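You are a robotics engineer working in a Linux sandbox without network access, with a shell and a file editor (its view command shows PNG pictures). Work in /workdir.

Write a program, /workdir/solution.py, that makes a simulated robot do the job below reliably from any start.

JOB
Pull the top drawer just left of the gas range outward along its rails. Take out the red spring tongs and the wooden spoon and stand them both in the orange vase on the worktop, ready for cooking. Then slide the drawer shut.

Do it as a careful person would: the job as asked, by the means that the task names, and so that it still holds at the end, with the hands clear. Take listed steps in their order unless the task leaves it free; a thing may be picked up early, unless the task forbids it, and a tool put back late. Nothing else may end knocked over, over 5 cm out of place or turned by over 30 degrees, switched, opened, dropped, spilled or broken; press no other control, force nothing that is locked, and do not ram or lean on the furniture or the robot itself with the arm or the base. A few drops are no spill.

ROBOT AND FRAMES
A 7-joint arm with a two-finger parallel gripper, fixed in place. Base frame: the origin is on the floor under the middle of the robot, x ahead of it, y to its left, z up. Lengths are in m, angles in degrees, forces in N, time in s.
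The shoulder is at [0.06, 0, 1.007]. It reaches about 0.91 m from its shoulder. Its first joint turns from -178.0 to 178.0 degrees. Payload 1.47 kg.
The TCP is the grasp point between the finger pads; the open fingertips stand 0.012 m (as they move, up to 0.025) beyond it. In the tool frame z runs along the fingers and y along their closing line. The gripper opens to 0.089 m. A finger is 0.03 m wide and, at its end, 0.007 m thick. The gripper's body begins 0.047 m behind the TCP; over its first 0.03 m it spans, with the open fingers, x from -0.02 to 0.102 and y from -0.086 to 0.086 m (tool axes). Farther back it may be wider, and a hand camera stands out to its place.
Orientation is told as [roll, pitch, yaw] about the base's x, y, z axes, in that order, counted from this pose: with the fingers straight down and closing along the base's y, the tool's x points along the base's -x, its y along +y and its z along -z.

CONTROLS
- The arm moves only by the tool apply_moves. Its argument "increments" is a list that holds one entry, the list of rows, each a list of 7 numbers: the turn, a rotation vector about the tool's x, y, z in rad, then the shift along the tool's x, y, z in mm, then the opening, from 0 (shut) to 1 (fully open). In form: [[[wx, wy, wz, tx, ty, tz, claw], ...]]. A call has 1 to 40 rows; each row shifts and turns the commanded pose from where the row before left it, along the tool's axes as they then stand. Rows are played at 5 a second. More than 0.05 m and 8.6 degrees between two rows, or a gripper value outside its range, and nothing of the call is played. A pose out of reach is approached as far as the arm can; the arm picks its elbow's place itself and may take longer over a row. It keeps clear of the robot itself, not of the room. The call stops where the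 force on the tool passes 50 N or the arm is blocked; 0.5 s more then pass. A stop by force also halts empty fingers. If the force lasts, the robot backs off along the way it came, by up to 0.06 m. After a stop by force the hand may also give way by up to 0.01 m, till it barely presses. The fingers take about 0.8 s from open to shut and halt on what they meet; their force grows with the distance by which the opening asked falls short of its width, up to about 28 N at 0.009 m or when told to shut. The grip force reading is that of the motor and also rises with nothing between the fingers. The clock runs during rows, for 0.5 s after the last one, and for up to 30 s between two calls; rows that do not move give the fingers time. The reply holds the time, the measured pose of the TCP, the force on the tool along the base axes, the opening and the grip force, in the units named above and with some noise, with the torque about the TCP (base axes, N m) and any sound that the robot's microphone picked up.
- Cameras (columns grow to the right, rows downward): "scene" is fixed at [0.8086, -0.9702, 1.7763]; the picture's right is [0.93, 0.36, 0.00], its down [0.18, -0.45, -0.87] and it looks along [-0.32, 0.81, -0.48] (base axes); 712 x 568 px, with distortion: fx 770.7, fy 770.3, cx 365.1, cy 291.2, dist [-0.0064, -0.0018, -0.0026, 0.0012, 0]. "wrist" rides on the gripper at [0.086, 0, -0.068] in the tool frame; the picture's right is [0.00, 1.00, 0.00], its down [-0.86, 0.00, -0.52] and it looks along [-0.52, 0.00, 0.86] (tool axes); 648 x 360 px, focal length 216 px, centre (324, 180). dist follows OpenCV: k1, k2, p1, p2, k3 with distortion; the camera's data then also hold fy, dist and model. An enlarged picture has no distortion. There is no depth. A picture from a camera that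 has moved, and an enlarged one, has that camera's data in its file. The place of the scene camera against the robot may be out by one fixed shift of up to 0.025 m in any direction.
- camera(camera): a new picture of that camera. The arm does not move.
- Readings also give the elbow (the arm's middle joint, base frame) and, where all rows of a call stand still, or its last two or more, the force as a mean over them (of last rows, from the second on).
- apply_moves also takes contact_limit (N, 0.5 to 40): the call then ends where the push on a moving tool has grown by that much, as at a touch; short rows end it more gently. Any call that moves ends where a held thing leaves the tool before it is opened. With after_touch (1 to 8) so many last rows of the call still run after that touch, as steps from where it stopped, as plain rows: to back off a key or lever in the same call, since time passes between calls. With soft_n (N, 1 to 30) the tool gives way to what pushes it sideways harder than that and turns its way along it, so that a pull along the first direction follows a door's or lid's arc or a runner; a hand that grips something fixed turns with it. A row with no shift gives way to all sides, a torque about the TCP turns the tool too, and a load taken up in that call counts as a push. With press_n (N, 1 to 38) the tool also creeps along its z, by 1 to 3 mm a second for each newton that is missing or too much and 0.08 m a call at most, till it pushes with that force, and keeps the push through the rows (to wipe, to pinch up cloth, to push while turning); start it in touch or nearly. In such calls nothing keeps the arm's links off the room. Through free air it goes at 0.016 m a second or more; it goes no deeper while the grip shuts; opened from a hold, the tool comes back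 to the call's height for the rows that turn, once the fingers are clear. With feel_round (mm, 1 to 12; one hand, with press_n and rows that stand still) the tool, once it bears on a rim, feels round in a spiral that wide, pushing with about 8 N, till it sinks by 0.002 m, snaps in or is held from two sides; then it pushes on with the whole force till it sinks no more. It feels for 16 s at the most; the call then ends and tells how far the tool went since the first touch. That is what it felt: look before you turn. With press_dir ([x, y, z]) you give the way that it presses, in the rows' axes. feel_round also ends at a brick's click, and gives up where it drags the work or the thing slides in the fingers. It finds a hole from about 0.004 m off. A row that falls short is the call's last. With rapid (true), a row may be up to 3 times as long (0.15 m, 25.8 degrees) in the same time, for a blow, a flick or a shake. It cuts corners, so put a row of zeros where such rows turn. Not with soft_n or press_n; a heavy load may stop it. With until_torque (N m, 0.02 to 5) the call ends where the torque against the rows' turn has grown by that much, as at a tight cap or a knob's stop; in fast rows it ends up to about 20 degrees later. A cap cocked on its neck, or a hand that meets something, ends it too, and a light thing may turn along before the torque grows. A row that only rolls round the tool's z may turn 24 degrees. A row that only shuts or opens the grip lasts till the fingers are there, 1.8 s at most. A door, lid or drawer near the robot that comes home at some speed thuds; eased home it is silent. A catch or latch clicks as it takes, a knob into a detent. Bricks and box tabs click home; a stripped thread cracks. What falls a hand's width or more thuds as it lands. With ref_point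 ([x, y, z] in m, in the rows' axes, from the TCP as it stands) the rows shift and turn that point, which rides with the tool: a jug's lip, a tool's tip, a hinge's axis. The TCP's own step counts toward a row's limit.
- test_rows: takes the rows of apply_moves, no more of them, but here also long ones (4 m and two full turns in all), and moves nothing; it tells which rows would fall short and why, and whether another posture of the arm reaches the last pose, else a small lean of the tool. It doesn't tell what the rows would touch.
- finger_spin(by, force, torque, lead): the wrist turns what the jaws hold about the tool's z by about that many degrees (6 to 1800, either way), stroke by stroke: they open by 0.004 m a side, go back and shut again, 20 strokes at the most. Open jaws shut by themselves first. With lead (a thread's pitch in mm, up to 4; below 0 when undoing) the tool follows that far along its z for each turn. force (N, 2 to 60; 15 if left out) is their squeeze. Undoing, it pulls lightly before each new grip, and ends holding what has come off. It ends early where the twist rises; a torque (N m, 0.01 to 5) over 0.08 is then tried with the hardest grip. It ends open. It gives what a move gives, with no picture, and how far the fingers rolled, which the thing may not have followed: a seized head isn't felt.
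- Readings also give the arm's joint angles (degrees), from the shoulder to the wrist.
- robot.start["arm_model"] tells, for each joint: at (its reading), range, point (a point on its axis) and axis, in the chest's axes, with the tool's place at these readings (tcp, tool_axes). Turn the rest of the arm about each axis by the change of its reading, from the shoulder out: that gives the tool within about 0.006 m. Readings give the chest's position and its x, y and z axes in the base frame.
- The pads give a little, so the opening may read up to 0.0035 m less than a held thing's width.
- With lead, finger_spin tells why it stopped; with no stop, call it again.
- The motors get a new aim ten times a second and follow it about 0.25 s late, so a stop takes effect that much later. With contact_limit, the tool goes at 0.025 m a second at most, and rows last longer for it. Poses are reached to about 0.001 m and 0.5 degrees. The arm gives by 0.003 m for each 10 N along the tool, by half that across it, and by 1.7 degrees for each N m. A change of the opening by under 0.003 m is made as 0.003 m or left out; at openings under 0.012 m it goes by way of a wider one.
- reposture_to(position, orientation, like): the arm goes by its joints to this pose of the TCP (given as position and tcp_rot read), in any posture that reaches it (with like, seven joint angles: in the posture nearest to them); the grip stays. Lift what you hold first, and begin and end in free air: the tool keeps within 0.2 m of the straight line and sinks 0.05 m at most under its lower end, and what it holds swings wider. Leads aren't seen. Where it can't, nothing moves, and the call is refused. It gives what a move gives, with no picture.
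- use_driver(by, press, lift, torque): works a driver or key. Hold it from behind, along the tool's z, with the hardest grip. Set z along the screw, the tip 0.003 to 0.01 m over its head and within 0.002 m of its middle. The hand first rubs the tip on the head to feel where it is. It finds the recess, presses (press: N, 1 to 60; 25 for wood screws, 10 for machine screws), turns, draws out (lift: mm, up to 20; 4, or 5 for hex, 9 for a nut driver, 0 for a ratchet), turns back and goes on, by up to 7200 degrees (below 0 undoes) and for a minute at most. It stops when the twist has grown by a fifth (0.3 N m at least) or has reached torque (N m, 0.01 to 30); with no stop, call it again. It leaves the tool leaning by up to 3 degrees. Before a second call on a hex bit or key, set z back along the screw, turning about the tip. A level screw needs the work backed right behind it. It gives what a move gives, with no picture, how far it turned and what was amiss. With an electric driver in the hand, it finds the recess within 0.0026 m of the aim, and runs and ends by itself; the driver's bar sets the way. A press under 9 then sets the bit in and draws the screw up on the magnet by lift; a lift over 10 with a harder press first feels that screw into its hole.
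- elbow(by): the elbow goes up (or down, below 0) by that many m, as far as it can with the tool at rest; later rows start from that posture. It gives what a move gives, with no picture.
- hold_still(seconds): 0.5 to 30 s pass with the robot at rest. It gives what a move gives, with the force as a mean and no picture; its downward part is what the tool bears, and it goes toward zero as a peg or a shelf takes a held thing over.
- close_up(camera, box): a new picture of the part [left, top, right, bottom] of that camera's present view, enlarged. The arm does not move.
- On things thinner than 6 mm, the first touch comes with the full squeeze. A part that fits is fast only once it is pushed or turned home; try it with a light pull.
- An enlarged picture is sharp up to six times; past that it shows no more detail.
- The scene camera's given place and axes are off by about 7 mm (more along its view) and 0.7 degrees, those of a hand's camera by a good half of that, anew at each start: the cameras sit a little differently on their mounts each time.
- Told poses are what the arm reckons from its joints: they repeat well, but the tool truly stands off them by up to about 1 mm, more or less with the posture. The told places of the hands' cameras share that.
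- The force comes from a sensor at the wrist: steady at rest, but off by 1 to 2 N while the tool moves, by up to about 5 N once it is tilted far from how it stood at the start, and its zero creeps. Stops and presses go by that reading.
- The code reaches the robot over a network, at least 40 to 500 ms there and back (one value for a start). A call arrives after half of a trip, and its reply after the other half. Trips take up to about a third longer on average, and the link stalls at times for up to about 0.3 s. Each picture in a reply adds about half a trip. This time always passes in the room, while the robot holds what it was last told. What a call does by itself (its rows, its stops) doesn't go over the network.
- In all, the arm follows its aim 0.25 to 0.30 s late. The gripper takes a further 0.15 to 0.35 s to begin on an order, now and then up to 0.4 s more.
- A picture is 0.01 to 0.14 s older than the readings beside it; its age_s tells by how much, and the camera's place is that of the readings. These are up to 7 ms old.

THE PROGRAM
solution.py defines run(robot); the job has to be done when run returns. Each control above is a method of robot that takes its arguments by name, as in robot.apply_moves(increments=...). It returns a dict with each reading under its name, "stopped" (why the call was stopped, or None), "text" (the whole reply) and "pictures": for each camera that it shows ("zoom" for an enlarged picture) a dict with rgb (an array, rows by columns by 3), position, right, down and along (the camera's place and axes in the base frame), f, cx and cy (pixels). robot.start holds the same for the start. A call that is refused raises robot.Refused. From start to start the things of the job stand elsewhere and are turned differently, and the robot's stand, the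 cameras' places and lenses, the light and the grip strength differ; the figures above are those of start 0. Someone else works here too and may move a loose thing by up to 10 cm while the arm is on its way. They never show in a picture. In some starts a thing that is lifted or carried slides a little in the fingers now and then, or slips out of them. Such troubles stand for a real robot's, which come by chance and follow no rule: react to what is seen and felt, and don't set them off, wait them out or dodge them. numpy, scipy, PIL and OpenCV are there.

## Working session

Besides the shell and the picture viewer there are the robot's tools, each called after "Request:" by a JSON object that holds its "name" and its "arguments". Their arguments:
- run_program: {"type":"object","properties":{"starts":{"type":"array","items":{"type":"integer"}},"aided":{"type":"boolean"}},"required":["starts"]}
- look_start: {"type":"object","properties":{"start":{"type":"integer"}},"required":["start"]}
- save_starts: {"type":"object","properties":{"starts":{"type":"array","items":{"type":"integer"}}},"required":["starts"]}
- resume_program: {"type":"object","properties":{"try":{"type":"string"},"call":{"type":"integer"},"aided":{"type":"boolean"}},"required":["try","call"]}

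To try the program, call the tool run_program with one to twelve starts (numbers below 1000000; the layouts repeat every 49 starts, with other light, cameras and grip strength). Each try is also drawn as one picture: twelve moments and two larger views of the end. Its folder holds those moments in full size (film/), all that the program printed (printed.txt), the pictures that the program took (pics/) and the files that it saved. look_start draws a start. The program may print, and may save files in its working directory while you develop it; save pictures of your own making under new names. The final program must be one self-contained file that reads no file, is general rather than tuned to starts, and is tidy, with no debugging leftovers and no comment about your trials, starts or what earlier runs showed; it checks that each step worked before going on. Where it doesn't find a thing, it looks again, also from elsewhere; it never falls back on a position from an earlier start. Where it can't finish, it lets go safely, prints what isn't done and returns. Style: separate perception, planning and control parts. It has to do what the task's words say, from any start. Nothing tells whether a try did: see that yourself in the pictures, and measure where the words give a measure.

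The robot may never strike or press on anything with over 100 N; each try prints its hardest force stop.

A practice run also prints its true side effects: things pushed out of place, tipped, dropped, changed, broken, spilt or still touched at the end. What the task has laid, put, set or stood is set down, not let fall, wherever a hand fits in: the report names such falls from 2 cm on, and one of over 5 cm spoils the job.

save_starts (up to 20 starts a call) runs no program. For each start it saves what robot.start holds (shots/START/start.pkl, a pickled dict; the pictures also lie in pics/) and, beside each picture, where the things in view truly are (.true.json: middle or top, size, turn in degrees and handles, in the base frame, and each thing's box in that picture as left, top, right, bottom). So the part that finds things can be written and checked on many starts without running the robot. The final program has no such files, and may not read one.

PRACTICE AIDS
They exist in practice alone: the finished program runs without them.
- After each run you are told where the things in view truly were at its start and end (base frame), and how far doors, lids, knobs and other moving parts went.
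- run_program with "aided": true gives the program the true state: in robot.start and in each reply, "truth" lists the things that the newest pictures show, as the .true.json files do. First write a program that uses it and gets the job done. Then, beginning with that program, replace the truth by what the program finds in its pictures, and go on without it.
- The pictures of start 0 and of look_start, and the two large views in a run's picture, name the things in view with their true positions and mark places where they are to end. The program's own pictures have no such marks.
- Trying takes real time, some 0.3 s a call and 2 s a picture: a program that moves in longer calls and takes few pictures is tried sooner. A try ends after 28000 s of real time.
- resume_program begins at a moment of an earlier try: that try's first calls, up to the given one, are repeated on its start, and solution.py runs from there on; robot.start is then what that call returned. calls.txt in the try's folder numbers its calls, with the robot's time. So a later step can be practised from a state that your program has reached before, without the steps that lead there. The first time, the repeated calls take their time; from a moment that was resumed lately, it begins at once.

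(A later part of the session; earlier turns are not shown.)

```bash
cd /workdir; cat src/00_head.py src/10_geometry.py src/20_models.py
```

```text
"""Opens the drawer left of the range, stands the tongs and the wooden spoon in the vase, and shuts the drawer.

The file goes from geometry and models through perception and planning to control.
"""

import warnings
from functools import cached_property, lru_cache, partial
from itertools import islice, product
from typing import NamedTuple

import cv2
import numpy as np
from scipy import ndimage
from scipy.optimize import least_squares
from scipy.spatial.transform import Rotation


# ======================================================================
# Geometry
# ======================================================================

UP = np.array([0.0, 0.0, 1.0])
FINGERS_DOWN = np.diag([-1.0, 1.0, -1.0])
FAR = 0.12


class Trouble(Exception):
    """A step of the job could not be done."""


class Mishap(Exception):
    """Something did not go as planned; the step can be tried again."""


def unit(vector):
    vector = np.asarray(vector, float)
    return vector / np.linalg.norm(vector, axis=-1, keepdims=True)


def turn(rotation_vector):
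    return Rotation.from_rotvec(rotation_vector).as_matrix()


def turn_between(first, second):
    """Rotation vector, in base axes, that carries one set of axes into the other."""
    return Rotation.from_matrix(second @ first.T).as_rotvec()


def heading(angle):
    return np.array([np.cos(angle), np.sin(angle), 0.0])


def tool_axes(z, x):
    """Axes with the fingers along z and the camera side as near to x as can be."""
    z = unit(z)
    x = unit(np.asarray(x, float) - z * (z @ x))
    return np.column_stack([x, np.cross(z, x), z])


class Pose(NamedTuple):
    p: np.ndarray
    R: np.ndarray

    def shifted(self, shift):
        return Pose(self.p + shift, self.R)

    def backed(self, distance):
        return Pose(self.p - distance * self.R[:, 2], self.R)

    def to_base(self, points):
        return np.asarray(points) @ self.R.T + self.p

    def to_local(self, points):
        return (np.asarray(points) - self.p) @ self.R

    def carry(self, pose):
        """A pose that is told in this frame, told in the base frame."""
        return Pose(self.to_base(pose.p), self.R @ pose.R)

    def inverse(self):
        return Pose(-self.p @ self.R, self.R.T)

    def place(self, spheres):
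        return np.column_stack([self.to_base(spheres[:, :3]), spheres[:, 3]])


def stacked(poses):
    """The positions and the axes of a list of poses, or of a list of such lists, as two arrays."""
    parts = poses if isinstance(poses[0], Pose) else [stacked(path) for path in poses]
    return np.array([part[0] for part in parts]), np.array([part[1] for part in parts])


def between(first, second, count):
    """Evenly spaced poses after the first, up to and including the second."""
    shares = np.arange(1, count + 1) / count
    turns = turn(shares[:, None] * turn_between(first.R, second.R))
    return [Pose(first.p + share * (second.p - first.p), rotation @ first.R)
            for share, rotation in zip(shares, turns)]


def subdivide(poses, step=0.03, angle=8.0):
    """The same path with no step longer than the given shift and turn."""
    path = [poses[0]]
    for first, second in zip(poses, poses[1:]):
        length = np.linalg.norm(second.p - first.p) / step
        swing = np.degrees(np.linalg.norm(turn_between(first.R, second.R))) / angle
        path += between(first, second, int(max(1, np.ceil(max(length, swing) - 1e-6))))
    return path


def beads(start, end, radius, spacing=0.9):
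    """Spheres, as rows of x, y, z and radius, that fill a rod."""
    start, end = np.asarray(start, float), np.asarray(end, float)
    count = int(np.ceil(np.linalg.norm(end - start) / (spacing * radius))) + 1
    return np.column_stack([np.linspace(start, end, count), np.full(count, radius)])


def box_gaps(points, boxes):
    """Signed distance from each point to the nearest box, up to FAR; boxes are (low, high) corners."""
    nearest = np.full(points.shape[:-1], FAR, np.float32)
    axes = [np.ascontiguousarray(points[..., i], np.float32) for i in range(3)]
    least, most = np.array([(axis.min() - FAR, axis.max() + FAR) for axis in axes]).T
    for low, high in np.asarray(boxes, np.float32):
        if (low > most).any() or (high < least).any():
            continue
        x, y, z = (np.maximum(low[i] - axes[i], axes[i] - high[i]) for i in range(3))
        inside = np.minimum(np.maximum(np.maximum(x, y), z), 0)
        outside = np.sqrt(np.maximum(x, 0) ** 2 + np.maximum(y, 0) ** 2 + np.maximum(z, 0) ** 2)
        np.minimum(nearest, inside + outside, out=nearest)
    return nearest


def sphere_gaps(points, others, radii):
    """Distance from each point to the nearest of the other spheres."""
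    points, others = points.astype(np.float32), others.astype(np.float32)
    squares = ((points ** 2).sum(-1)[..., :, None] + (others ** 2).sum(-1)[..., None, :]
               - 2 * points @ np.swapaxes(others, -1, -2))
    return (np.sqrt(np.maximum(squares, 0)) - radii.astype(np.float32)).min(-1)


# ======================================================================
# Models of the robot and the kitchen
# ======================================================================

FULL_OPENING = 0.089
WRIST_REACH = 0.645
CAMERA_PLACE = np.array([0.086, 0.0, -0.068])
WRIST_AXES = np.array([[0.0, -0.856, -0.517], [1.0, 0.0, 0.0], [0.0, -0.517, 0.856]])
WRIST_FOCAL, WRIST_SIZE = 216.0, (648, 360)

# Shapes of the links, from the shoulder, with all joints at zero.
LINK_SHAPES = [
    beads((0, 0, -0.23), (0, 0, -0.11), 0.058),
    beads((0, 0, -0.06), (0, 0, 0), 0.058),
    np.vstack([beads((0, 0.07, 0), (0, 0.07, 0.12), 0.055), beads((0, 0.02, 0.14), (0, 0, 0.17), 0.055)]),
    beads((0.01, 0.01, 0.22), (0.052, 0.02, 0.293), 0.057),
    np.vstack([beads((0.052, -0.06, 0.293), (-0.025, -0.05, 0.37), 0.053),
               beads((-0.025, -0.02, 0.40), (-0.025, 0, 0.46), 0.050)]),
    np.vstack([beads((-0.025, 0, 0.49), (-0.025, -0.02, 0.53), 0.044),
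               beads((-0.025, -0.045, 0.56), (-0.025, -0.055, 0.635), 0.044)]),
    np.vstack([beads((-0.025, 0, 0.635), (-0.06, 0, 0.645), 0.046),
               beads((-0.101, 0, 0.625), (-0.101, 0, 0.71), 0.044)]),
]
STAND_BOXES = [((-0.145, -0.125, 0.69), (0.162, 0.215, 0.742)), ((-0.09, -0.09, 0.0), (0.09, 0.09, 0.70))]
ARM_COLUMN = np.array([0.06, 0.0, 0.066])
MAST = np.vstack([beads((-0.094, 0.17, 0.75), (-0.094, 0.17, 1.48), 0.034),
                  beads((-0.085, 0.115, 1.525), (-0.065, 0.215, 1.525), 0.06)])


def fingertip_reach(width):
    """How far the fingertips stand beyond the TCP at this opening."""
    return np.sqrt(0.055 ** 2 - (width / 2 - 0.009) ** 2) - 0.0295


@lru_cache(maxsize=None)
def hand_shape(width):
    """The gripper and its camera as spheres in the tool frame."""
    half, tip = width / 2, fingertip_reach(width)
    swing = np.arcsin((half - 0.009) / 0.055) + np.radians(21)
    parts = [beads((0, -0.026, -0.072), (0, 0.026, -0.072), 0.029),
             beads((0, -0.017, -0.10), (0, 0.017, -0.10), 0.038),
             beads((0, -0.008, -0.135), (0, 0.008, -0.135), 0.042),
             beads((-0.041, 0, -0.088), (-0.041, 0, -0.104), 0.023),
             beads((0.045, 0, -0.108), (0.075, 0, -0.086), 0.011, 1.5),
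             [[0.091, 0, -0.077, 0.022], [0, -0.052, -0.163, 0.013]]]
    for side in (-1, 1):
        for x in (-0.01, 0.01):
            parts.append(beads((x, side * (half + 0.0035), tip - 0.005),
                               (x, side * (half + 0.007), tip - 0.034), 0.005, 2.0))
        parts.append([[0, side * (half + 0.012), tip - 0.045, 0.012],
                      [0, side * (half + 0.024), tip - 0.060, 0.011],
                      [0, side * (0.035 + 0.0515 * np.sin(swing)), 0.0515 * np.cos(swing) - 0.091, 0.010]])
    return np.vstack(parts)


class Arm:
    """Kinematics; every method takes many postures at once, in radians."""

    def __init__(self, start):
        model = start["arm_model"]
        chest = Pose(np.array(start["chest position"]), np.array(start["chest axes"]).T)
        self.limits = np.radians(model["range"])
        self._define(chest.to_base(model["point"]), unit(np.array(model["axis"]) @ chest.R.T),
                     Pose(chest.to_base(model["tcp"]), chest.R @ np.array(model["tool_axes"]).T))
        upright = -np.radians(model["at"])[None]
        points, axes, tcp, frame = self._chain(upright)[:4]
        self._define(points[0], axes[0], Pose(tcp[0], frame[0]))
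        self.shoulder = self.points[0]
        self.radii = np.concatenate([shape[:, 3] for shape in LINK_SHAPES])
        self.link_of = np.concatenate([np.full(len(shape), i) for i, shape in enumerate(LINK_SHAPES)])

    def _define(self, points, axes, tool):
        self.points, self.axes, self.tool = points, axes, tool
        self.cross = np.array([np.cross(np.eye(3), axis) for axis in axes])
        self.cross2 = self.cross @ self.cross

    def _chain(self, q):
        rotation, shift = np.broadcast_to(np.eye(3), (len(q), 3, 3)), np.zeros((len(q), 3))
        points, axes, links = [], [], []
        sines, versines = np.sin(q)[..., None, None], 1 - np.cos(q)[..., None, None]
        for i in range(7):
            links.append((rotation, shift))
            points.append(rotation @ self.points[i] + shift)
            axes.append(rotation @ self.axes[i])
            rotation = rotation @ (np.eye(3) + sines[:, i] * self.cross[i] + versines[:, i] * self.cross2[i])
            shift = points[i] - rotation @ self.points[i]
        return np.stack(points, 1), np.stack(axes, 1), rotation @ self.tool.p + shift, rotation @ self.tool.R, links

    def tool_at(self, q):
        return self._chain(np.atleast_2d(q))[2:4]

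    def pose_at(self, q):
        tcp, frame = self.tool_at(q)
        return Pose(tcp[0], frame[0])

    def shape_at(self, q):
        """Centres of the links' spheres, with the tool's position and axes."""
        _, _, tcp, frame, links = self._chain(q)
        centres = [(shape[:, :3] + self.shoulder) @ rotation.transpose(0, 2, 1) + shift[:, None]
                   for shape, (rotation, shift) in zip(LINK_SHAPES, links)]
        return np.concatenate(centres, 1), tcp, frame

    def may_reach(self, pose):
        """A quick test that rules out poses which would put the wrist too far from the shoulder."""
        wrist, shoulder = self.tool.to_local(self.points[5]), pose.to_local(self.shoulder)
        return np.hypot(np.hypot(*shoulder[:2]) - np.hypot(*wrist[:2]), shoulder[2] - wrist[2]) < WRIST_REACH

    def margin(self, q):
        """Distance to the nearest joint limit."""
        return np.minimum(q - self.limits[:, 0], self.limits[:, 1] - q).min(-1)

    def solve(self, p, R, q, rounds, margin=0.0):
        """Least-motion inverse kinematics from the postures q; also tells which ones arrived."""
        q = np.array(q, float)
        for round_ in range(rounds + 1):
            points, axes, tcp, frame, _ = self._chain(q)
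            twist = 0.5 * np.cross(frame, np.broadcast_to(R, frame.shape), axis=1).sum(2)
            facing = np.einsum("...ij,...ij->...", frame, R) > 1
            twist[~facing] = unit(twist[~facing] + 1e-6)
            error = np.concatenate([p - tcp, 0.3 * twist], 1)
            size = np.linalg.norm(error, axis=1)
            if round_ == rounds or size.max() < 2e-4:
                return q, size < 1.5e-3
            jacobian = np.concatenate([np.cross(axes, tcp[:, None] - points), 0.3 * axes], 2)
            normal = jacobian.transpose(0, 2, 1) @ jacobian + 5e-5 * np.eye(6)
            change = (jacobian @ np.linalg.solve(normal, error[..., None]))[..., 0]
            change *= np.minimum(1, 0.5 / (np.abs(change).max(1, keepdims=True) + 1e-9))
            q = np.clip(q + change, self.limits[:, 0] + margin, self.limits[:, 1] - margin)

    def track(self, p, R, q):
        """The postures that the arm takes along tool paths p[path, step], and where it keeps up."""
        postures, kept = [], []
        for step in range(p.shape[1]):
            reached, arrived = self.solve(p[:, step], R[:, step], q, 3)
            kept.append(arrived & (np.abs(reached - q).max(1) < 0.45))
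            postures.append(reached)
            q = reached
        return np.stack(postures, 1), np.stack(kept, 1)


# The kitchen's furniture is told in its own axes: u into the worktop, v to the left and z up,
# from the point on the floor under the middle of the shut drawer's handle.
WORKTOP_Z = 0.914
WORKTOP_EDGE_U = 0.008
WORKTOP_END_V = -0.213
PLINTH_Z = 0.10
BAR_Z, BAR_RADIUS, BAR_HALF = 0.788, 0.006, 0.096
FRONT_U, FRONT_TOP_Z, FRONT_HALF = (0.035, 0.052), 0.870, 0.212
TRAY_U, TRAY_HALF, TRAY_FLOOR_Z, TRAY_TOP_Z = 0.064, 0.168, 0.732, 0.838
DRAWER_TRAVEL = 0.40

FURNITURE = {
    "cupboards": ((0.030, -0.22, 0.0), (0.70, 0.90, 0.70)),
    "neighbouring drawer": ((0.030, 0.185, 0.0), (0.70, 0.90, 0.89)),
    "worktop": ((0.008, -0.215, 0.880), (0.70, 1.50, 0.914)),
    "door handles": ((-0.010, 0.14, 0.48), (0.04, 0.29, 0.70)),
    "gloves over the edge": ((-0.060, 0.31, 0.77), (0.20, 0.62, 0.945)),
    "side run of cupboards": ((-1.60, 0.80, 0.0), (0.70, 1.50, 0.96)),
    "range": ((-0.020, -1.00, 0.0), (0.70, -0.215, 0.955)),
    "oven handle": ((-0.095, -1.00, 0.72), (0.0, -0.225, 0.82)),
    "burner knobs": ((-0.060, -1.00, 0.82), (0.0, -0.28, 0.91)),
    "back guard": ((0.540, -1.00, 0.9), (0.70, -0.215, 1.22)),
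    "wall": ((0.650, -1.00, 0.9), (0.90, 1.50, 2.4)),
    "kettle": ((0.440, 0.40, 0.9), (0.66, 0.70, 1.21)),
    "wall cupboards": ((0.333, -0.22, 1.370), (0.70, 1.50, 2.4)),
    "wall cupboard handles": ((0.295, 0.18, 1.40), (0.34, 0.70, 1.65)),
    "hood": ((0.110, -1.00, 1.455), (0.70, -0.20, 2.4)),
}
DRAWER_PARTS = {
    "bar": [((-BAR_RADIUS, -BAR_HALF, BAR_Z - BAR_RADIUS), (BAR_RADIUS, BAR_HALF, BAR_Z + BAR_RADIUS))],
    "front": [((FRONT_U[0], -FRONT_HALF, 0.71), (FRONT_U[1], FRONT_HALF, FRONT_TOP_Z))],
    "walls": [((FRONT_U[1], -0.181, 0.72), (TRAY_U, 0.181, TRAY_TOP_Z)),
              ((FRONT_U[1], TRAY_HALF, 0.72), (0.58, 0.181, TRAY_TOP_Z)),
              ((FRONT_U[1], -0.181, 0.72), (0.58, -TRAY_HALF, TRAY_TOP_Z))],
    "floor": [((FRONT_U[1], -0.181, 0.715), (0.58, 0.181, TRAY_FLOOR_Z))],
}

VASE_HEIGHT = 0.171
VASE_TOP_Z = WORKTOP_Z + VASE_HEIGHT
VASE_PROFILE = np.array([(0.0, 0.037), (0.02, 0.050), (0.04, 0.059), (0.06, 0.0625), (0.08, 0.058), (0.10, 0.0485),
                         (0.12, 0.039), (0.138, 0.034), (0.155, 0.037), (0.171, 0.042)])
VASE_NECK_Z, VASE_FLOOR_Z = WORKTOP_Z + 0.138, WORKTOP_Z + 0.005


class Kind(NamedTuple):
    """A utensil, told from its thin end: x runs toward its head and z is up as it lies.

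    Its axis lies at the height rest, and passes the vase's neck at the distance prop from its middle.
    """
    name: str
    length: float
    rest: float
    prop: float
    balance: float
    shape: np.ndarray


TONGS_SPLAY = 0.104


def tongs_spread(x):
    """How far each arm of the open tongs stands from their middle."""
    return 0.0047 + TONGS_SPLAY * x


def tongs_shape(spacing):
    parts = [[[0.008, 0, 0, 0.008], [0.0225, 0, -0.005, 0.010], [0.0225, 0, 0.005, 0.010]]]
    for side, (first, last, half) in product((-1, 1), ((0.04, 0.228, 0.006), (0.238, 0.276, 0.011))):
        parts += [beads((first, side * tongs_spread(first), z), (last, side * tongs_spread(last), z), 0.004, spacing)
                  for z in (-half, half)]
    return np.vstack(parts)


SPOON = Kind("wooden spoon", 0.299, 0.007, 0.023, 0.18, np.vstack(
    [beads((0.006, 0, 0), (0.22, 0, 0), 0.006, 2.0)]
    + [[0.257 + 0.034 * np.cos(angle), 0.016 * np.sin(angle), 0.001, 0.008] for angle in np.arange(12) * np.pi / 6]))
TONGS = Kind("tongs", 0.281, 0.015, 0.013, 0.13, tongs_shape(4.0))
TURNER = Kind("turner", 0.327, 0.010, 0.024, 0.15, np.vstack(
    [beads((0.01, 0, 0), (0.115, 0, 0), 0.010, 1.5), beads((0.125, 0, 0.002), (0.23, 0, 0.002), 0.006, 2.5)]
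    + [beads((0.24, y, -0.002), (0.32, y, -0.002), 0.008, 2.5) for y in (-0.03, -0.01, 0.01, 0.03)]))


class Thing(NamedTuple):
    """A utensil at its place; level and support are those of one that lies."""
    kind: Kind
    pose: Pose

    @classmethod
    def lying(cls, kind, middle, angle, level):
        axes = turn(angle * UP)
        return cls(kind, Pose(np.array([middle[0], middle[1], level + kind.rest]) - kind.length / 2 * axes[:, 0], axes))

    @property
    def level(self):
        return self.pose.p[2] - self.kind.rest

    @property
    def support(self):
        return "worktop" if self.level > TRAY_TOP_Z else "floor"

    @property
    def ends(self):
        return self.pose.to_base([(0, 0, 0), (self.kind.length, 0, 0)])

    @property
    def spheres(self):
        return self.pose.place(self.kind.shape)


class Kitchen:
    """Where the furniture stands, how far the drawer is out and what else is in the way."""

    def __init__(self, place, vase, doubt=0.0):
        self.vase, self.doubt = vase, doubt
        self.pull = 0.0
        self.lying, self.standing = {}, {}
        self.snags = np.zeros((0, 4))
        self.move_to(place)

    def move_to(self, place):
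        """Sets the place of the furniture: x, y and angle."""
        self.place, self.angle = np.array(place), place[2]
        self.u, self.v = heading(self.angle), heading(self.angle + np.pi / 2)
        self.frame = Pose(np.array([place[0], place[1], 0.0]), np.column_stack([self.u, self.v, UP]))

    def move_vase(self, vase):
        """Sets the vase's place and takes along what stands in it."""
        shift, self.vase = vase - self.vase, vase
        self.standing = {name: Thing(thing.kind, thing.pose.shifted(shift)) for name, thing in self.standing.items()}
        self.snags = self.snags + [*shift, 0]

    def at(self, u, v, z):
        return self.frame.to_base([u, v, z])

    def vase_gaps(self, points):
        """Distance to the vase, taken as solid."""
        out = np.linalg.norm(points[..., :2] - self.vase[:2], axis=-1)
        height = points[..., 2] - WORKTOP_Z
        levels = np.linspace(0, VASE_HEIGHT, 10)
        radii = np.interp(levels, *VASE_PROFILE.T)
        gaps = np.hypot(np.maximum(out[..., None] - radii, 0), height[..., None] - levels).min(-1)
        return np.where(height < VASE_HEIGHT, np.minimum(gaps, out - np.interp(height, *VASE_PROFILE.T)), gaps)

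    def gaps(self, points, pull=None, ignore=()):
        """Distance from points[posture, sphere] to the nearest thing that is not to be touched."""
        local = self.frame.to_local(points)
        gaps = box_gaps(local, [box for name, box in FURNITURE.items() if name not in ignore])
        local[..., 0] += np.reshape(self.pull if pull is None else pull, (-1, 1))
        boxes = [box for name, part in DRAWER_PARTS.items() if name not in ignore for box in part]
        gaps = np.minimum(gaps, box_gaps(local, boxes))
        if "vase" not in ignore:
            near = np.linalg.norm(points[..., :2] - self.vase[:2], axis=-1) < 0.17
            gaps[near] = np.minimum(gaps[near], self.vase_gaps(points[near]))
        for name, thing in {**self.lying, **self.standing}.items():
            if name not in ignore:
                spheres = thing.spheres
                near = ((points > spheres[:, :3].min(0) - 0.07) & (points < spheres[:, :3].max(0) + 0.07)).all(-1)
                gaps[near] = np.minimum(gaps[near], sphere_gaps(points[near], spheres[:, :3], spheres[:, 3]))
        return gaps - self.doubt * (gaps < FAR)
```

```bash
cd /workdir; cat src/40_motion.py src/42_views.py src/45_drawer_plans.py src/60_control.py
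```

```text
# ======================================================================
# Planning: clear postures and ways
# ======================================================================

ARM_CLEARANCE = 0.012
JOINT_MARGIN = np.radians(7)


class Visit(NamedTuple):
    """The tool's way from free air to a place and away again, with the arm's postures along both."""
    postures: np.ndarray
    way_in: list
    way_out: list
    cost: float

    @property
    def first(self):
        return self.postures[0]

    @property
    def last(self):
        return self.postures[-1]


class Motion:
    """Finds postures and ways that keep the arm, the hand and its load clear of everything."""

    def __init__(self, arm, kitchen, scene_camera):
        self.arm, self.kitchen, self.scene_camera = arm, kitchen, scene_camera
        self.random = np.random.default_rng(0)

    def hand_gaps(self, p, R, shape, pull=None, ignore=()):
        """Clearance of a shape that rides with the tool, for each of the tool's poses."""
        points = shape[:, :3] @ R.transpose(0, 2, 1) + p[:, None]
        return (self.kitchen.gaps(points, pull, ignore) - shape[:, 3]).min(1)

    def path_gap(self, path, shape, pull=None, ignore=()):
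        return self.hand_gaps(*stacked(path), shape, pull, ignore).min()

    def arm_gaps(self, q, shape, pull=None):
        """Clearance of the links from the room, and of the links and the hand from the robot itself."""
        arm = self.arm
        centres, p, R = arm.shape_at(q)
        link, radii = arm.link_of, arm.radii
        hand = shape[:, :3] @ R.transpose(0, 2, 1) + p[:, None]
        moving = link >= 2
        room = (self.kitchen.gaps(centres[:, moving], pull) - radii[moving]).min(1)
        points = np.concatenate([centres[:, moving], hand], 1)
        sizes = np.concatenate([radii[moving], shape[:, 3]])
        stand = np.minimum(box_gaps(points, STAND_BOXES), sphere_gaps(points, MAST[:, :3], MAST[:, 3]))
        gaps = [room, (stand - sizes).min(1)]
        for outer, inner in ((link >= 3, link == 0), (link >= 5, link <= 2)):
            gaps.append((sphere_gaps(centres[:, outer], centres[:, inner], radii[inner]) - radii[outer]).min(1))
        gaps.append((sphere_gaps(hand, centres[:, link <= 4], radii[link <= 4]) - shape[:, 3]).min(1))
        gaps.append((sphere_gaps(hand, centres[:, link == 5], radii[link == 5]) - shape[:, 3]).min(1) + 0.02)
        return np.min(gaps, 0)

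    def postures(self, p, R, count):
        """Several postures for each of the poses, with the index of the pose that each one reaches."""
        index = np.repeat(np.arange(len(p)), count)
        wrist = p - 0.25 * R[:, :, 2] - self.arm.shoulder
        seeds = self.random.uniform(-1, 1, (len(index), 7)) * [1.5, 0.8, 1.5, 0.5, 2.6, 1.2, 2.4]
        seeds += [0, 0, 0, 1.9, 0, 0.7, 0]
        seeds[:, 0] += np.arctan2(wrist[:, 1], wrist[:, 0])[index]
        seeds = np.clip(seeds, *self.arm.limits.T)
        q, arrived = self.arm.solve(p[index], R[index], seeds, 25, JOINT_MARGIN * 1.5)
        return q[arrived], index[arrived]

    def follow(self, q, p, R, shape, pull=None, margin=JOINT_MARGIN):
        """Postures along tool paths, and each step's clearance (negative where the arm cannot follow)."""
        postures, kept = self.arm.track(p, R, q)
        kept = np.logical_and.accumulate(kept & (self.arm.margin(postures) > margin), 1)
        gaps = np.full(kept.shape, -1.0)
        if kept.any():
            pulls = None if pull is None else np.broadcast_to(pull, kept.shape)[kept]
            gaps[kept] = self.arm_gaps(postures[kept], shape, pulls)
        return postures, gaps

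    def can_follow(self, q, path, shape):
        """Whether the arm, from the posture that it truly has, can take the tool along the path."""
        p, R = stacked([subdivide([self.arm.pose_at(q), *path])])
        return self.follow(q[None], p, R, shape, margin=JOINT_MARGIN / 4)[1].min() > ARM_CLEARANCE / 3

    def hidden_share(self, q, shape, points):
        """For each posture, how many of the points the robot hides from the scene camera."""
        centres, p, R = self.arm.shape_at(q)
        centres = np.concatenate([centres, shape[:, :3] @ R.transpose(0, 2, 1) + p[:, None]], 1) - self.scene_camera
        radii, rays = np.concatenate([self.arm.radii, shape[:, 3]]), points - self.scene_camera
        along = centres @ unit(rays).T
        blocked = (centres ** 2).sum(-1, keepdims=True) - along ** 2 < radii[:, None] ** 2
        return (blocked & (along < np.linalg.norm(rays, axis=1))).any(1).mean(-1)

    def options(self, paths, shape, pull=None, count=16):
        """Ways for the arm to follow tool paths of equal length: path index, postures and clearances."""
        p, R = stacked(paths)
        q, index = self.postures(p[:, 0], R[:, 0], count)
        if len(q) == 0:
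            return index, np.zeros((0, p.shape[1], 7)), np.zeros((0, p.shape[1]))
        pulls = None if pull is None else np.broadcast_to(pull, p.shape[:2])[index]
        return (index, *self.follow(q, p[index], R[index], shape, pulls))

    def strain(self, postures, gaps):
        """A cost for tight clearances, joints near their limits and fast swings along a path."""
        swing = np.abs(np.diff(postures, axis=1, prepend=postures[:, :1])).max((1, 2))
        return (40 * np.maximum(0.045 - gaps.min(1), 0)
                + 3 * np.maximum(0.45 - self.arm.margin(postures).min(1), 0)
                + 4 * np.maximum(swing - 0.2, 0)
                + 0.5 * np.maximum(np.abs(postures[..., 1]).max(1) - 1.0, 0))

    def visits(self, ways_in, ways_out, shape_in, shape_out, costs, count):
        """The cheapest ways for the arm to come in along a path and leave along its partner."""
        index, postures, gaps = self.options(ways_in, shape_in, count=count)
        good = gaps.min(1, initial=1) > ARM_CLEARANCE
        if not good.any():
            return []
        index, postures, gaps = index[good], postures[good], gaps[good]
        p, R = stacked(ways_out)
        leaving, leaving_gaps = self.follow(postures[:, -1], p[index], R[index], shape_out)
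        postures = np.concatenate([postures, leaving], 1)
        total = np.asarray(costs)[index] + self.strain(postures, np.concatenate([gaps, leaving_gaps], 1))
        return [Visit(postures[k], ways_in[index[k]], ways_out[index[k]], total[k])
                for k in np.argsort(total) if leaving_gaps[k].min() > ARM_CLEARANCE]

    def free(self, q, shape, clearance):
        """Whether each posture is clear enough to pass through."""
        p, R = self.arm.tool_at(q)
        return (self.hand_gaps(p, R, shape) > clearance) & (self.arm_gaps(q, shape) > ARM_CLEARANCE)

    def route(self, start, goal, shape, clearance=0.02):
        """Corner postures of a clear way through the joints, or None."""
        ends = np.array([start, goal])
        end_gaps = self.hand_gaps(*self.arm.tool_at(ends), shape)
        end_arm_gaps = self.arm_gaps(ends, shape)

        def clear(first, second):
            q = np.linspace(first, second, int(np.abs(second - first).max() / 0.04) + 2)
            slack = 0.04 * np.abs(q[:, None] - ends).max(2) - 0.002
            hand_needs = np.minimum(clearance, (end_gaps + slack).min(1))
            arm_needs = np.minimum(ARM_CLEARANCE + 0.008, (end_arm_gaps + slack).min(1))
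            for part in (slice(2, None, 5), slice(None)):
                if len(q[part]) and not (
                        (self.hand_gaps(*self.arm.tool_at(q[part]), shape) > hand_needs[part]).all()
                        and (self.arm_gaps(q[part], shape) > arm_needs[part]).all()):
                    return False
            return True

        if clear(start, goal):
            return [start, goal]
        corners = self._grow_trees(start, goal, shape, clearance, clear)
        if corners is None:
            return None
        for _ in range(25):
            i, j = sorted(self.random.choice(len(corners) - 1, 2, replace=len(corners) < 3))
            first = corners[i] + self.random.random() * (corners[i + 1] - corners[i])
            second = corners[j] + self.random.random() * (corners[j + 1] - corners[j])
            if i < j and clear(first, second):
                corners = corners[:i + 1] + [first, second] + corners[j + 1:]
        way = [0]
        while way[-1] < len(corners) - 1:
            way.append(next(j for j in range(len(corners) - 1, way[-1], -1)
                            if j == way[-1] + 1 or clear(corners[way[-1]], corners[j])))
        return [corners[i] for i in way]

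    def _grow_trees(self, start, goal, shape, clearance, clear):
        """Joins two postures by growing a tree of clear moves from each."""
        low, high = (self.arm.limits + [JOINT_MARGIN, -JOINT_MARGIN]).T
        shares = self.random.random((900, 1))
        spread = np.linspace(0.25, 1.2, 900)[:, None]
        samples = np.clip(start + shares * (goal - start) + spread * self.random.normal(size=(900, 7)), low, high)
        samples = samples[self.free(samples, shape, clearance) & (self.arm.tool_at(samples)[0][:, 2] > 0.8)]
        trees = [[[start]], [[goal]]]
        for number, sample in enumerate(samples[:250]):
            side = number % 2
            branch = min(trees[side], key=lambda way: np.linalg.norm(way[-1] - sample))
            reach = sample - branch[-1]
            node = branch[-1] + reach * min(1, 0.8 / np.abs(reach).max())
            if not clear(branch[-1], node):
                continue
            trees[side].append(branch + [node])
            other = min(trees[1 - side], key=lambda way: np.linalg.norm(way[-1] - node))
            if clear(node, other[-1]):
                way = branch + [node] + other[::-1]
                return way[::-1] if side else way
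        return None


def backed_share(kitchen, tool, width):
    """How much of the worse placed finger the hand camera would see against the white worktop."""
    eye = tool.to_base(CAMERA_PLACE)
    rays = tool.to_base(finger_outline(width).points) - eye
    u, v, _ = kitchen.frame.to_local(eye + rays * (WORKTOP_Z - eye[2]) / np.minimum(rays[:, 2:], -1e-3)).T
    return ((u > 0.05) & (u < 0.7) & (v > -0.17) & (v < 0.8)).reshape(2, -1).mean(1).min()


def plan_view(motion, now, eyes, points, width, backdrop):
    """A way to a posture in which the hand camera shows the points from one of the places, or None.

    With backdrop, those are preferred in which the fingers stand out against the worktop.
    """
    shape, aim_axes = hand_shape(width), tool_axes([-0.36, 0, 1], [1, 0, 0])
    poses, costs = [], []
    for rank, eye in enumerate(eyes):
        sight = tool_axes(points.mean(0) - eye, [1, 0.01, 0.02])
        for roll in np.radians(np.arange(0, 360, 30)):
            axes = sight @ turn(roll * UP) @ aim_axes.T
            pose = Pose(eye - axes @ CAMERA_PLACE, axes)
            if motion.path_gap([pose], shape) > 0.03:
                poses.append([pose])
                costs.append(8 * (1 - shown_share(pose, points, width)) + 0.1 * rank
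                             - 6 * backdrop * backed_share(motion.kitchen, pose, width))
    if not poses:
        return None
    index, postures, gaps = motion.options(poses, shape, count=8)
    if len(index) == 0:
        return None
    costs = (np.array(costs)[index] + motion.strain(postures, gaps)
             + 0.25 * np.linalg.norm(postures[:, 0] - now, axis=1))
    for k in [k for k in np.argsort(costs) if gaps[k, 0] > ARM_CLEARANCE + 0.008][:4]:
        way = motion.route(now, postures[k, 0], shape)
        if way:
            return way
    return None


# A lookout is a list of places for the hand camera and a list of points for it to show, in the kitchen's axes.

def finger_lookouts():
    """Across the worktop, which then lies behind the fingers."""
    return [([(u, v, z) for z in (1.24, 1.18) for u in (0.08, 0.14) for v in sides], [(*aim, WORKTOP_Z)])
            for aim, sides in (((0.36, 0.2), (0.0, -0.08, 0.08)), ((0.42, 0.05), (0.03, 0.12, 0.2)))]


def corner_lookouts(kitchen):
    """Over the worktop's corner by the range, with the vase in sight."""
    points = [(0, -0.2, WORKTOP_Z), (0, 0.25, WORKTOP_Z), (0.35, -0.2, WORKTOP_Z), (0, 0, WORKTOP_Z),
              kitchen.frame.to_local(kitchen.vase + 0.08 * UP)]
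    return [([(u + back, v + aside, z + rise) for back in (0, -0.04) for rise in (0, 0.05) for aside in (0, -0.07, 0.07)], points)
            for u, v, z in ((0.09, 0, 1.27), (0.09, -0.05, 1.24), (0.07, 0.06, 1.22), (0.1, 0, 1.3))]


def drawer_lookouts(kitchen):
    """Over the open drawer, then from its front under the worktop, then from its sides."""
    front = FRONT_U[0] - kitchen.pull
    whole = list(product((front + 0.035, 0.03), (-0.16, 0, 0.16), [TRAY_FLOOR_Z])) + [(front, 0, FRONT_TOP_Z)]
    deep = list(product((-0.05, 0.2), (-0.16, 0, 0.16), [TRAY_FLOOR_Z]))
    return [([(front / 2 - 0.02, v, z) for z in (1.04, 1.09) for v in (0, -0.04, 0.04)], whole),
            ([(max(front, -0.18), v, z) for z in (0.95, 0.98, 1.02) for v in (0, -0.05, 0.05)], deep),
            *(([(front / 2, side * v, z) for z in (1.04, 1.09) for v in (0.1, 0.06)], whole) for side in (-1, 1))]


def worktop_lookouts(kitchen, expected):
    """Over the place where a utensil is expected, if any, then over each part of the worktop."""
    middles = [kitchen.frame.to_local(expected.ends.mean(0))[:2]] if expected else []
    return [([(u - back, v, z) for back in (0, 0.08, 0.16) for z in (1.22, 1.28)],
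             list(product((u - 0.15, u, u + 0.15), (v - 0.15, v, v + 0.15), [WORKTOP_Z])))
            for u, v in middles + [(0.15, -0.05), (0.15, 0.2), (0.35, 0.05)]]


def vase_lookouts(kitchen, shoulder):
    """Beside the vase, toward the robot and to either side of that."""
    vase, toward = kitchen.frame.to_local(kitchen.vase), unit((shoulder - kitchen.vase) * [1, 1, 0]) @ kitchen.frame.R
    points = [vase + (0, 0, height) for height in (0.05, 0.17, 0.24, 0.3)]
    return [([vase + turn(np.radians(bearing + aside) * UP) @ toward * distance + 0.3 * UP
              for distance in (0.26, 0.32) for aside in (0, -15, 15)], points) for bearing in (0, -40, 40)]


# ======================================================================
# Planning: the drawer
# ======================================================================

BAR_OPENING = 0.036
FRONT_OPENING = 0.046


class Slide(NamedTuple):
    """A grip on the drawer, the posture to approach it from and how far it slides the drawer."""
    posture: np.ndarray
    grip: Pose
    opening: float
    goal: float


def widest_pull(kitchen, spare):
    """How far the drawer can come out before it nears the robot's stand."""
    pulls = np.arange(0, DRAWER_TRAVEL, 0.002)
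    board = [(FRONT_U[0], v, 0.73) for v in np.linspace(-FRONT_HALF, FRONT_HALF, 107)]
    bar = [(-BAR_RADIUS, v, BAR_Z) for v in np.linspace(-BAR_HALF, BAR_HALF, 20)]
    points = kitchen.frame.to_base(board + bar) - pulls[:, None, None] * kitchen.u
    column = np.linalg.norm(points[..., :2] - ARM_COLUMN[:2], axis=-1) - ARM_COLUMN[2]
    gaps = np.minimum(box_gaps(points, STAND_BOXES), column).min(1)
    return pulls[np.logical_and.accumulate(gaps > spare)].max(initial=0)


def bar_grips(kitchen):
    """Grips on the handle of the shut drawer: tilted over the bar, square to it or at a slant."""
    grips = []
    for tilt, side in product(np.radians([42, 55, 70]), (-1, 1)):
        square = tool_axes(np.sin(tilt) * kitchen.u - np.cos(tilt) * UP, side * kitchen.v)
        for slant, along in ((0, -0.025), (0, 0.025), (20, 0), (-20, 0), (-40, 0)):
            place = kitchen.at(0, along, BAR_Z) - (0.009 if slant == 0 else 0.010) * square[:, 2]
            grips.append(Pose(place, square @ turn([0, np.radians(slant), 0])))
    return grips


def front_grips(kitchen):
    """Grips from above on the front board of the shut drawer."""
    return [Pose(kitchen.at(np.mean(FRONT_U), along, FRONT_TOP_Z - 0.002),
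                 tool_axes(np.sin(lean) * kitchen.v - np.cos(lean) * UP, side * kitchen.v))
            for along in np.linspace(-0.16, 0.16, 5) for side in (-1, 1) for lean in np.radians([-25, 0, 25])]


def plan_slide(motion, now, grips, opening, goal, touched):
    """Among the grips, the one that slides the drawer farthest toward the goal, or None."""
    kitchen, shape = motion.kitchen, hand_shape(opening)
    start = kitchen.pull
    pulls = np.linspace(start, goal, int(np.ceil(abs(goal - start) / 0.02)) + 1)
    backs = [0.07, 0.045, 0.02]
    all_pulls = np.concatenate([np.full(len(backs), start), pulls])
    paths = [[grip.shifted(-start * kitchen.u).backed(back) for back in backs]
             + [grip.shifted(-pull * kitchen.u) for pull in pulls] for grip in grips]
    index, postures, gaps = motion.options(paths, shape, all_pulls)
    hand = np.array([motion.hand_gaps(*stacked(path), shape, all_pulls, touched) for path in paths])
    good = np.logical_and.accumulate((gaps > ARM_CLEARANCE) & (hand[index] > 0.001), 1)
    best = None
    for last in range(len(all_pulls) - 1, len(backs), -1):
        chosen = np.flatnonzero(good[:, last])
        if len(chosen) == 0:
            continue
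        leaving = [[paths[i][last].backed(back) for back in backs[::-1]] for i in index[chosen]]
        out, out_gaps = motion.follow(postures[chosen, last], *stacked(leaving), shape, all_pulls[last])
        costs = (motion.strain(np.concatenate([postures[chosen, :last + 1], out], 1),
                               np.concatenate([gaps[chosen, :last + 1], out_gaps], 1))
                 + 0.1 * np.linalg.norm(postures[chosen, 0] - now, axis=1)
                 + 12 * abs(all_pulls[last] - goal) + 1e3 * (out_gaps.min(1) < ARM_CLEARANCE))
        k = int(np.argmin(costs))
        if costs[k] < 1e3 and (best is None or costs[k] < best[0]):
            best = costs[k], Slide(postures[chosen[k], 0], paths[index[chosen[k]]][len(backs)], opening, all_pulls[last])


def next_slide(motion, now, goal, failed):
    """The slide by the handle, or by the front board if that gets nearer the goal; in none of the failed attitudes."""
    kitchen, plans = motion.kitchen, []
    for part, grips, opening in (("bar", bar_grips(kitchen), BAR_OPENING), ("front", front_grips(kitchen), FRONT_OPENING)):
        untried = [grip for grip in grips if all(np.abs(grip.R - axes).max() > 0.1 for axes in failed)]
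        plans.append(plan_slide(motion, now, untried or grips, opening, goal, (part,)))
        if plans[0] and abs(plans[0].goal - goal) <= 0.01:
            break
    return min(filter(None, plans), key=lambda plan: abs(plan.goal - goal), default=None)


# ======================================================================
# Control: the hand and the cameras
# ======================================================================

class Hand:
    """Moves the robot and keeps its latest readings."""

    def __init__(self, robot):
        self.robot, self.arm = robot, Arm(robot.start)
        self._note(robot.start)
        self.claw = float(np.clip(self.width / FULL_OPENING, 0, 1))

    def _note(self, reply):
        turned = Rotation.from_euler("xyz", reply["tcp_rot"], degrees=True).as_matrix()
        self.pose = Pose(np.array(reply["position"], float), turned @ FINGERS_DOWN)
        self.q = np.radians(reply["joint angles"])
        self.width = round(float(reply["grip_width"]), 4)
        self.torque = np.array(reply["torque"], float)
        self.stopped = reply["stopped"]
        return not self.stopped

    def _play(self, rows, **options):
        return all(self._note(self.robot.apply_moves(increments=[rows[first:first + 40]], **options))
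                   for first in range(0, len(rows), 40))

    @property
    def holding(self):
        return self.claw == 0 and self.width > 0.002

    def glide(self, poses, step=0.03, **options):
        """Straight moves of the tool through the poses; False if they were stopped or fell short."""
        path = subdivide([self.pose, *poses], step, 7.0)
        rows = [[*map(float, first.R.T @ turn_between(first.R, second.R)),
                 *map(float, 1000 * first.to_local(second.p)), self.claw]
                for first, second in zip(path, path[1:])]
        if self._play(rows, **options) and np.linalg.norm(self.pose.p - path[-1].p) > 0.012:
            self.stopped = "the arm fell short"
        return not self.stopped

    def shift(self, shift, **options):
        return self.glide([self.pose.shifted(shift)], **options)

    def set_width(self, width):
        self.claw = float(np.clip(width / FULL_OPENING, 0, 1))
        return self._play([[0.0] * 6 + [self.claw]])

    def rest(self, seconds):
        self._note(self.robot.hold_still(seconds=seconds))

    def swing(self, corners):
        """Moves by the joints through the corner postures, in hops that stay near a straight line."""
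        return all(self._hop(first, second) for first, second in zip(corners, corners[1:]))

    def _hop(self, first, second, depth=0):
        places = self.arm.tool_at(np.linspace(first, second, 11))[0]
        bulge = np.linalg.norm(places - np.linspace(places[0], places[-1], 11), axis=1).max()
        sink = min(places[0, 2], places[-1, 2]) - places[:, 2].min()
        if bulge < 0.08 and sink < 0.025 and np.abs(second - first).max() < 1.6:
            goal = self.arm.pose_at(second)
            with warnings.catch_warnings():
                warnings.simplefilter("ignore")
                angles = Rotation.from_matrix(goal.R @ FINGERS_DOWN).as_euler("xyz", degrees=True)
            try:
                return self._note(self.robot.reposture_to(
                    position=goal.p.tolist(), orientation=angles.tolist(), like=np.degrees(second).tolist()))
            except self.robot.Refused as refusal:
                self.stopped = str(refusal)
                if depth >= 3:
                    return False
        middle = (first + second) / 2
        return self._hop(first, middle, depth + 1) and self._hop(middle, second, depth + 1)


class Cameras:
    """Takes pictures, with each camera put where it truly is and the robot's own body marked in them."""

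    def __init__(self, robot, hand):
        self.robot, self.hand = robot, hand
        self.wrist_error, self.scene_offset = np.zeros(4), np.zeros(3)
        self.finger_views, self.calibrated = [], False
        self.told_scene = View(robot.start["pictures"]["scene"])

    def _picture(self, camera):
        return self.robot.camera(camera=camera)["pictures"][camera]

    def _links(self):
        arm = self.hand.arm
        return np.column_stack([arm.shape_at(self.hand.q[None])[0][0], arm.radii])

    def _calibrate(self, view):
        """Measures how the hand camera sits on its mount, if the fingers show clearly enough in the view."""
        if hand_camera_error([view])[1] >= 20:
            self.finger_views.append(view)
            self.wrist_error, clarity = hand_camera_error(self.finger_views)
            self.calibrated = clarity >= 45

    def wrist(self):
        shot = self._picture("wrist"), self.hand.pose, self.hand.width
        if not self.calibrated and self.hand.width > 0.9 * FULL_OPENING:
            self._calibrate(View(*shot))
        view = View(*shot)
        view.correct(self.wrist_error)
        view.cover_hand()
        view.cover_spheres(np.vstack([self._links()[self.hand.arm.link_of < 5], MAST]))
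        return view

    def scene(self, vase=None):
        """The scene camera's view; with the vase's place, a close-up of that and the space above it."""
        if vase is None:
            view = View(self._picture("scene"))
        else:
            middle, depth = self.told_scene.project(vase + 0.18 * UP - self.scene_offset)
            reach = 0.3 * self.told_scene.focal / depth
            box = np.clip([middle - reach, middle + reach], 0, self.told_scene.size)
            view = View(self.robot.close_up(camera="scene", box=[int(edge) for edge in box.ravel()])["pictures"]["zoom"])
        view.camera = view.camera.shifted(self.scene_offset)
        view.cover_spheres(np.vstack([self._links(), self.hand.pose.place(hand_shape(self.hand.width)), MAST]))
        return view
```

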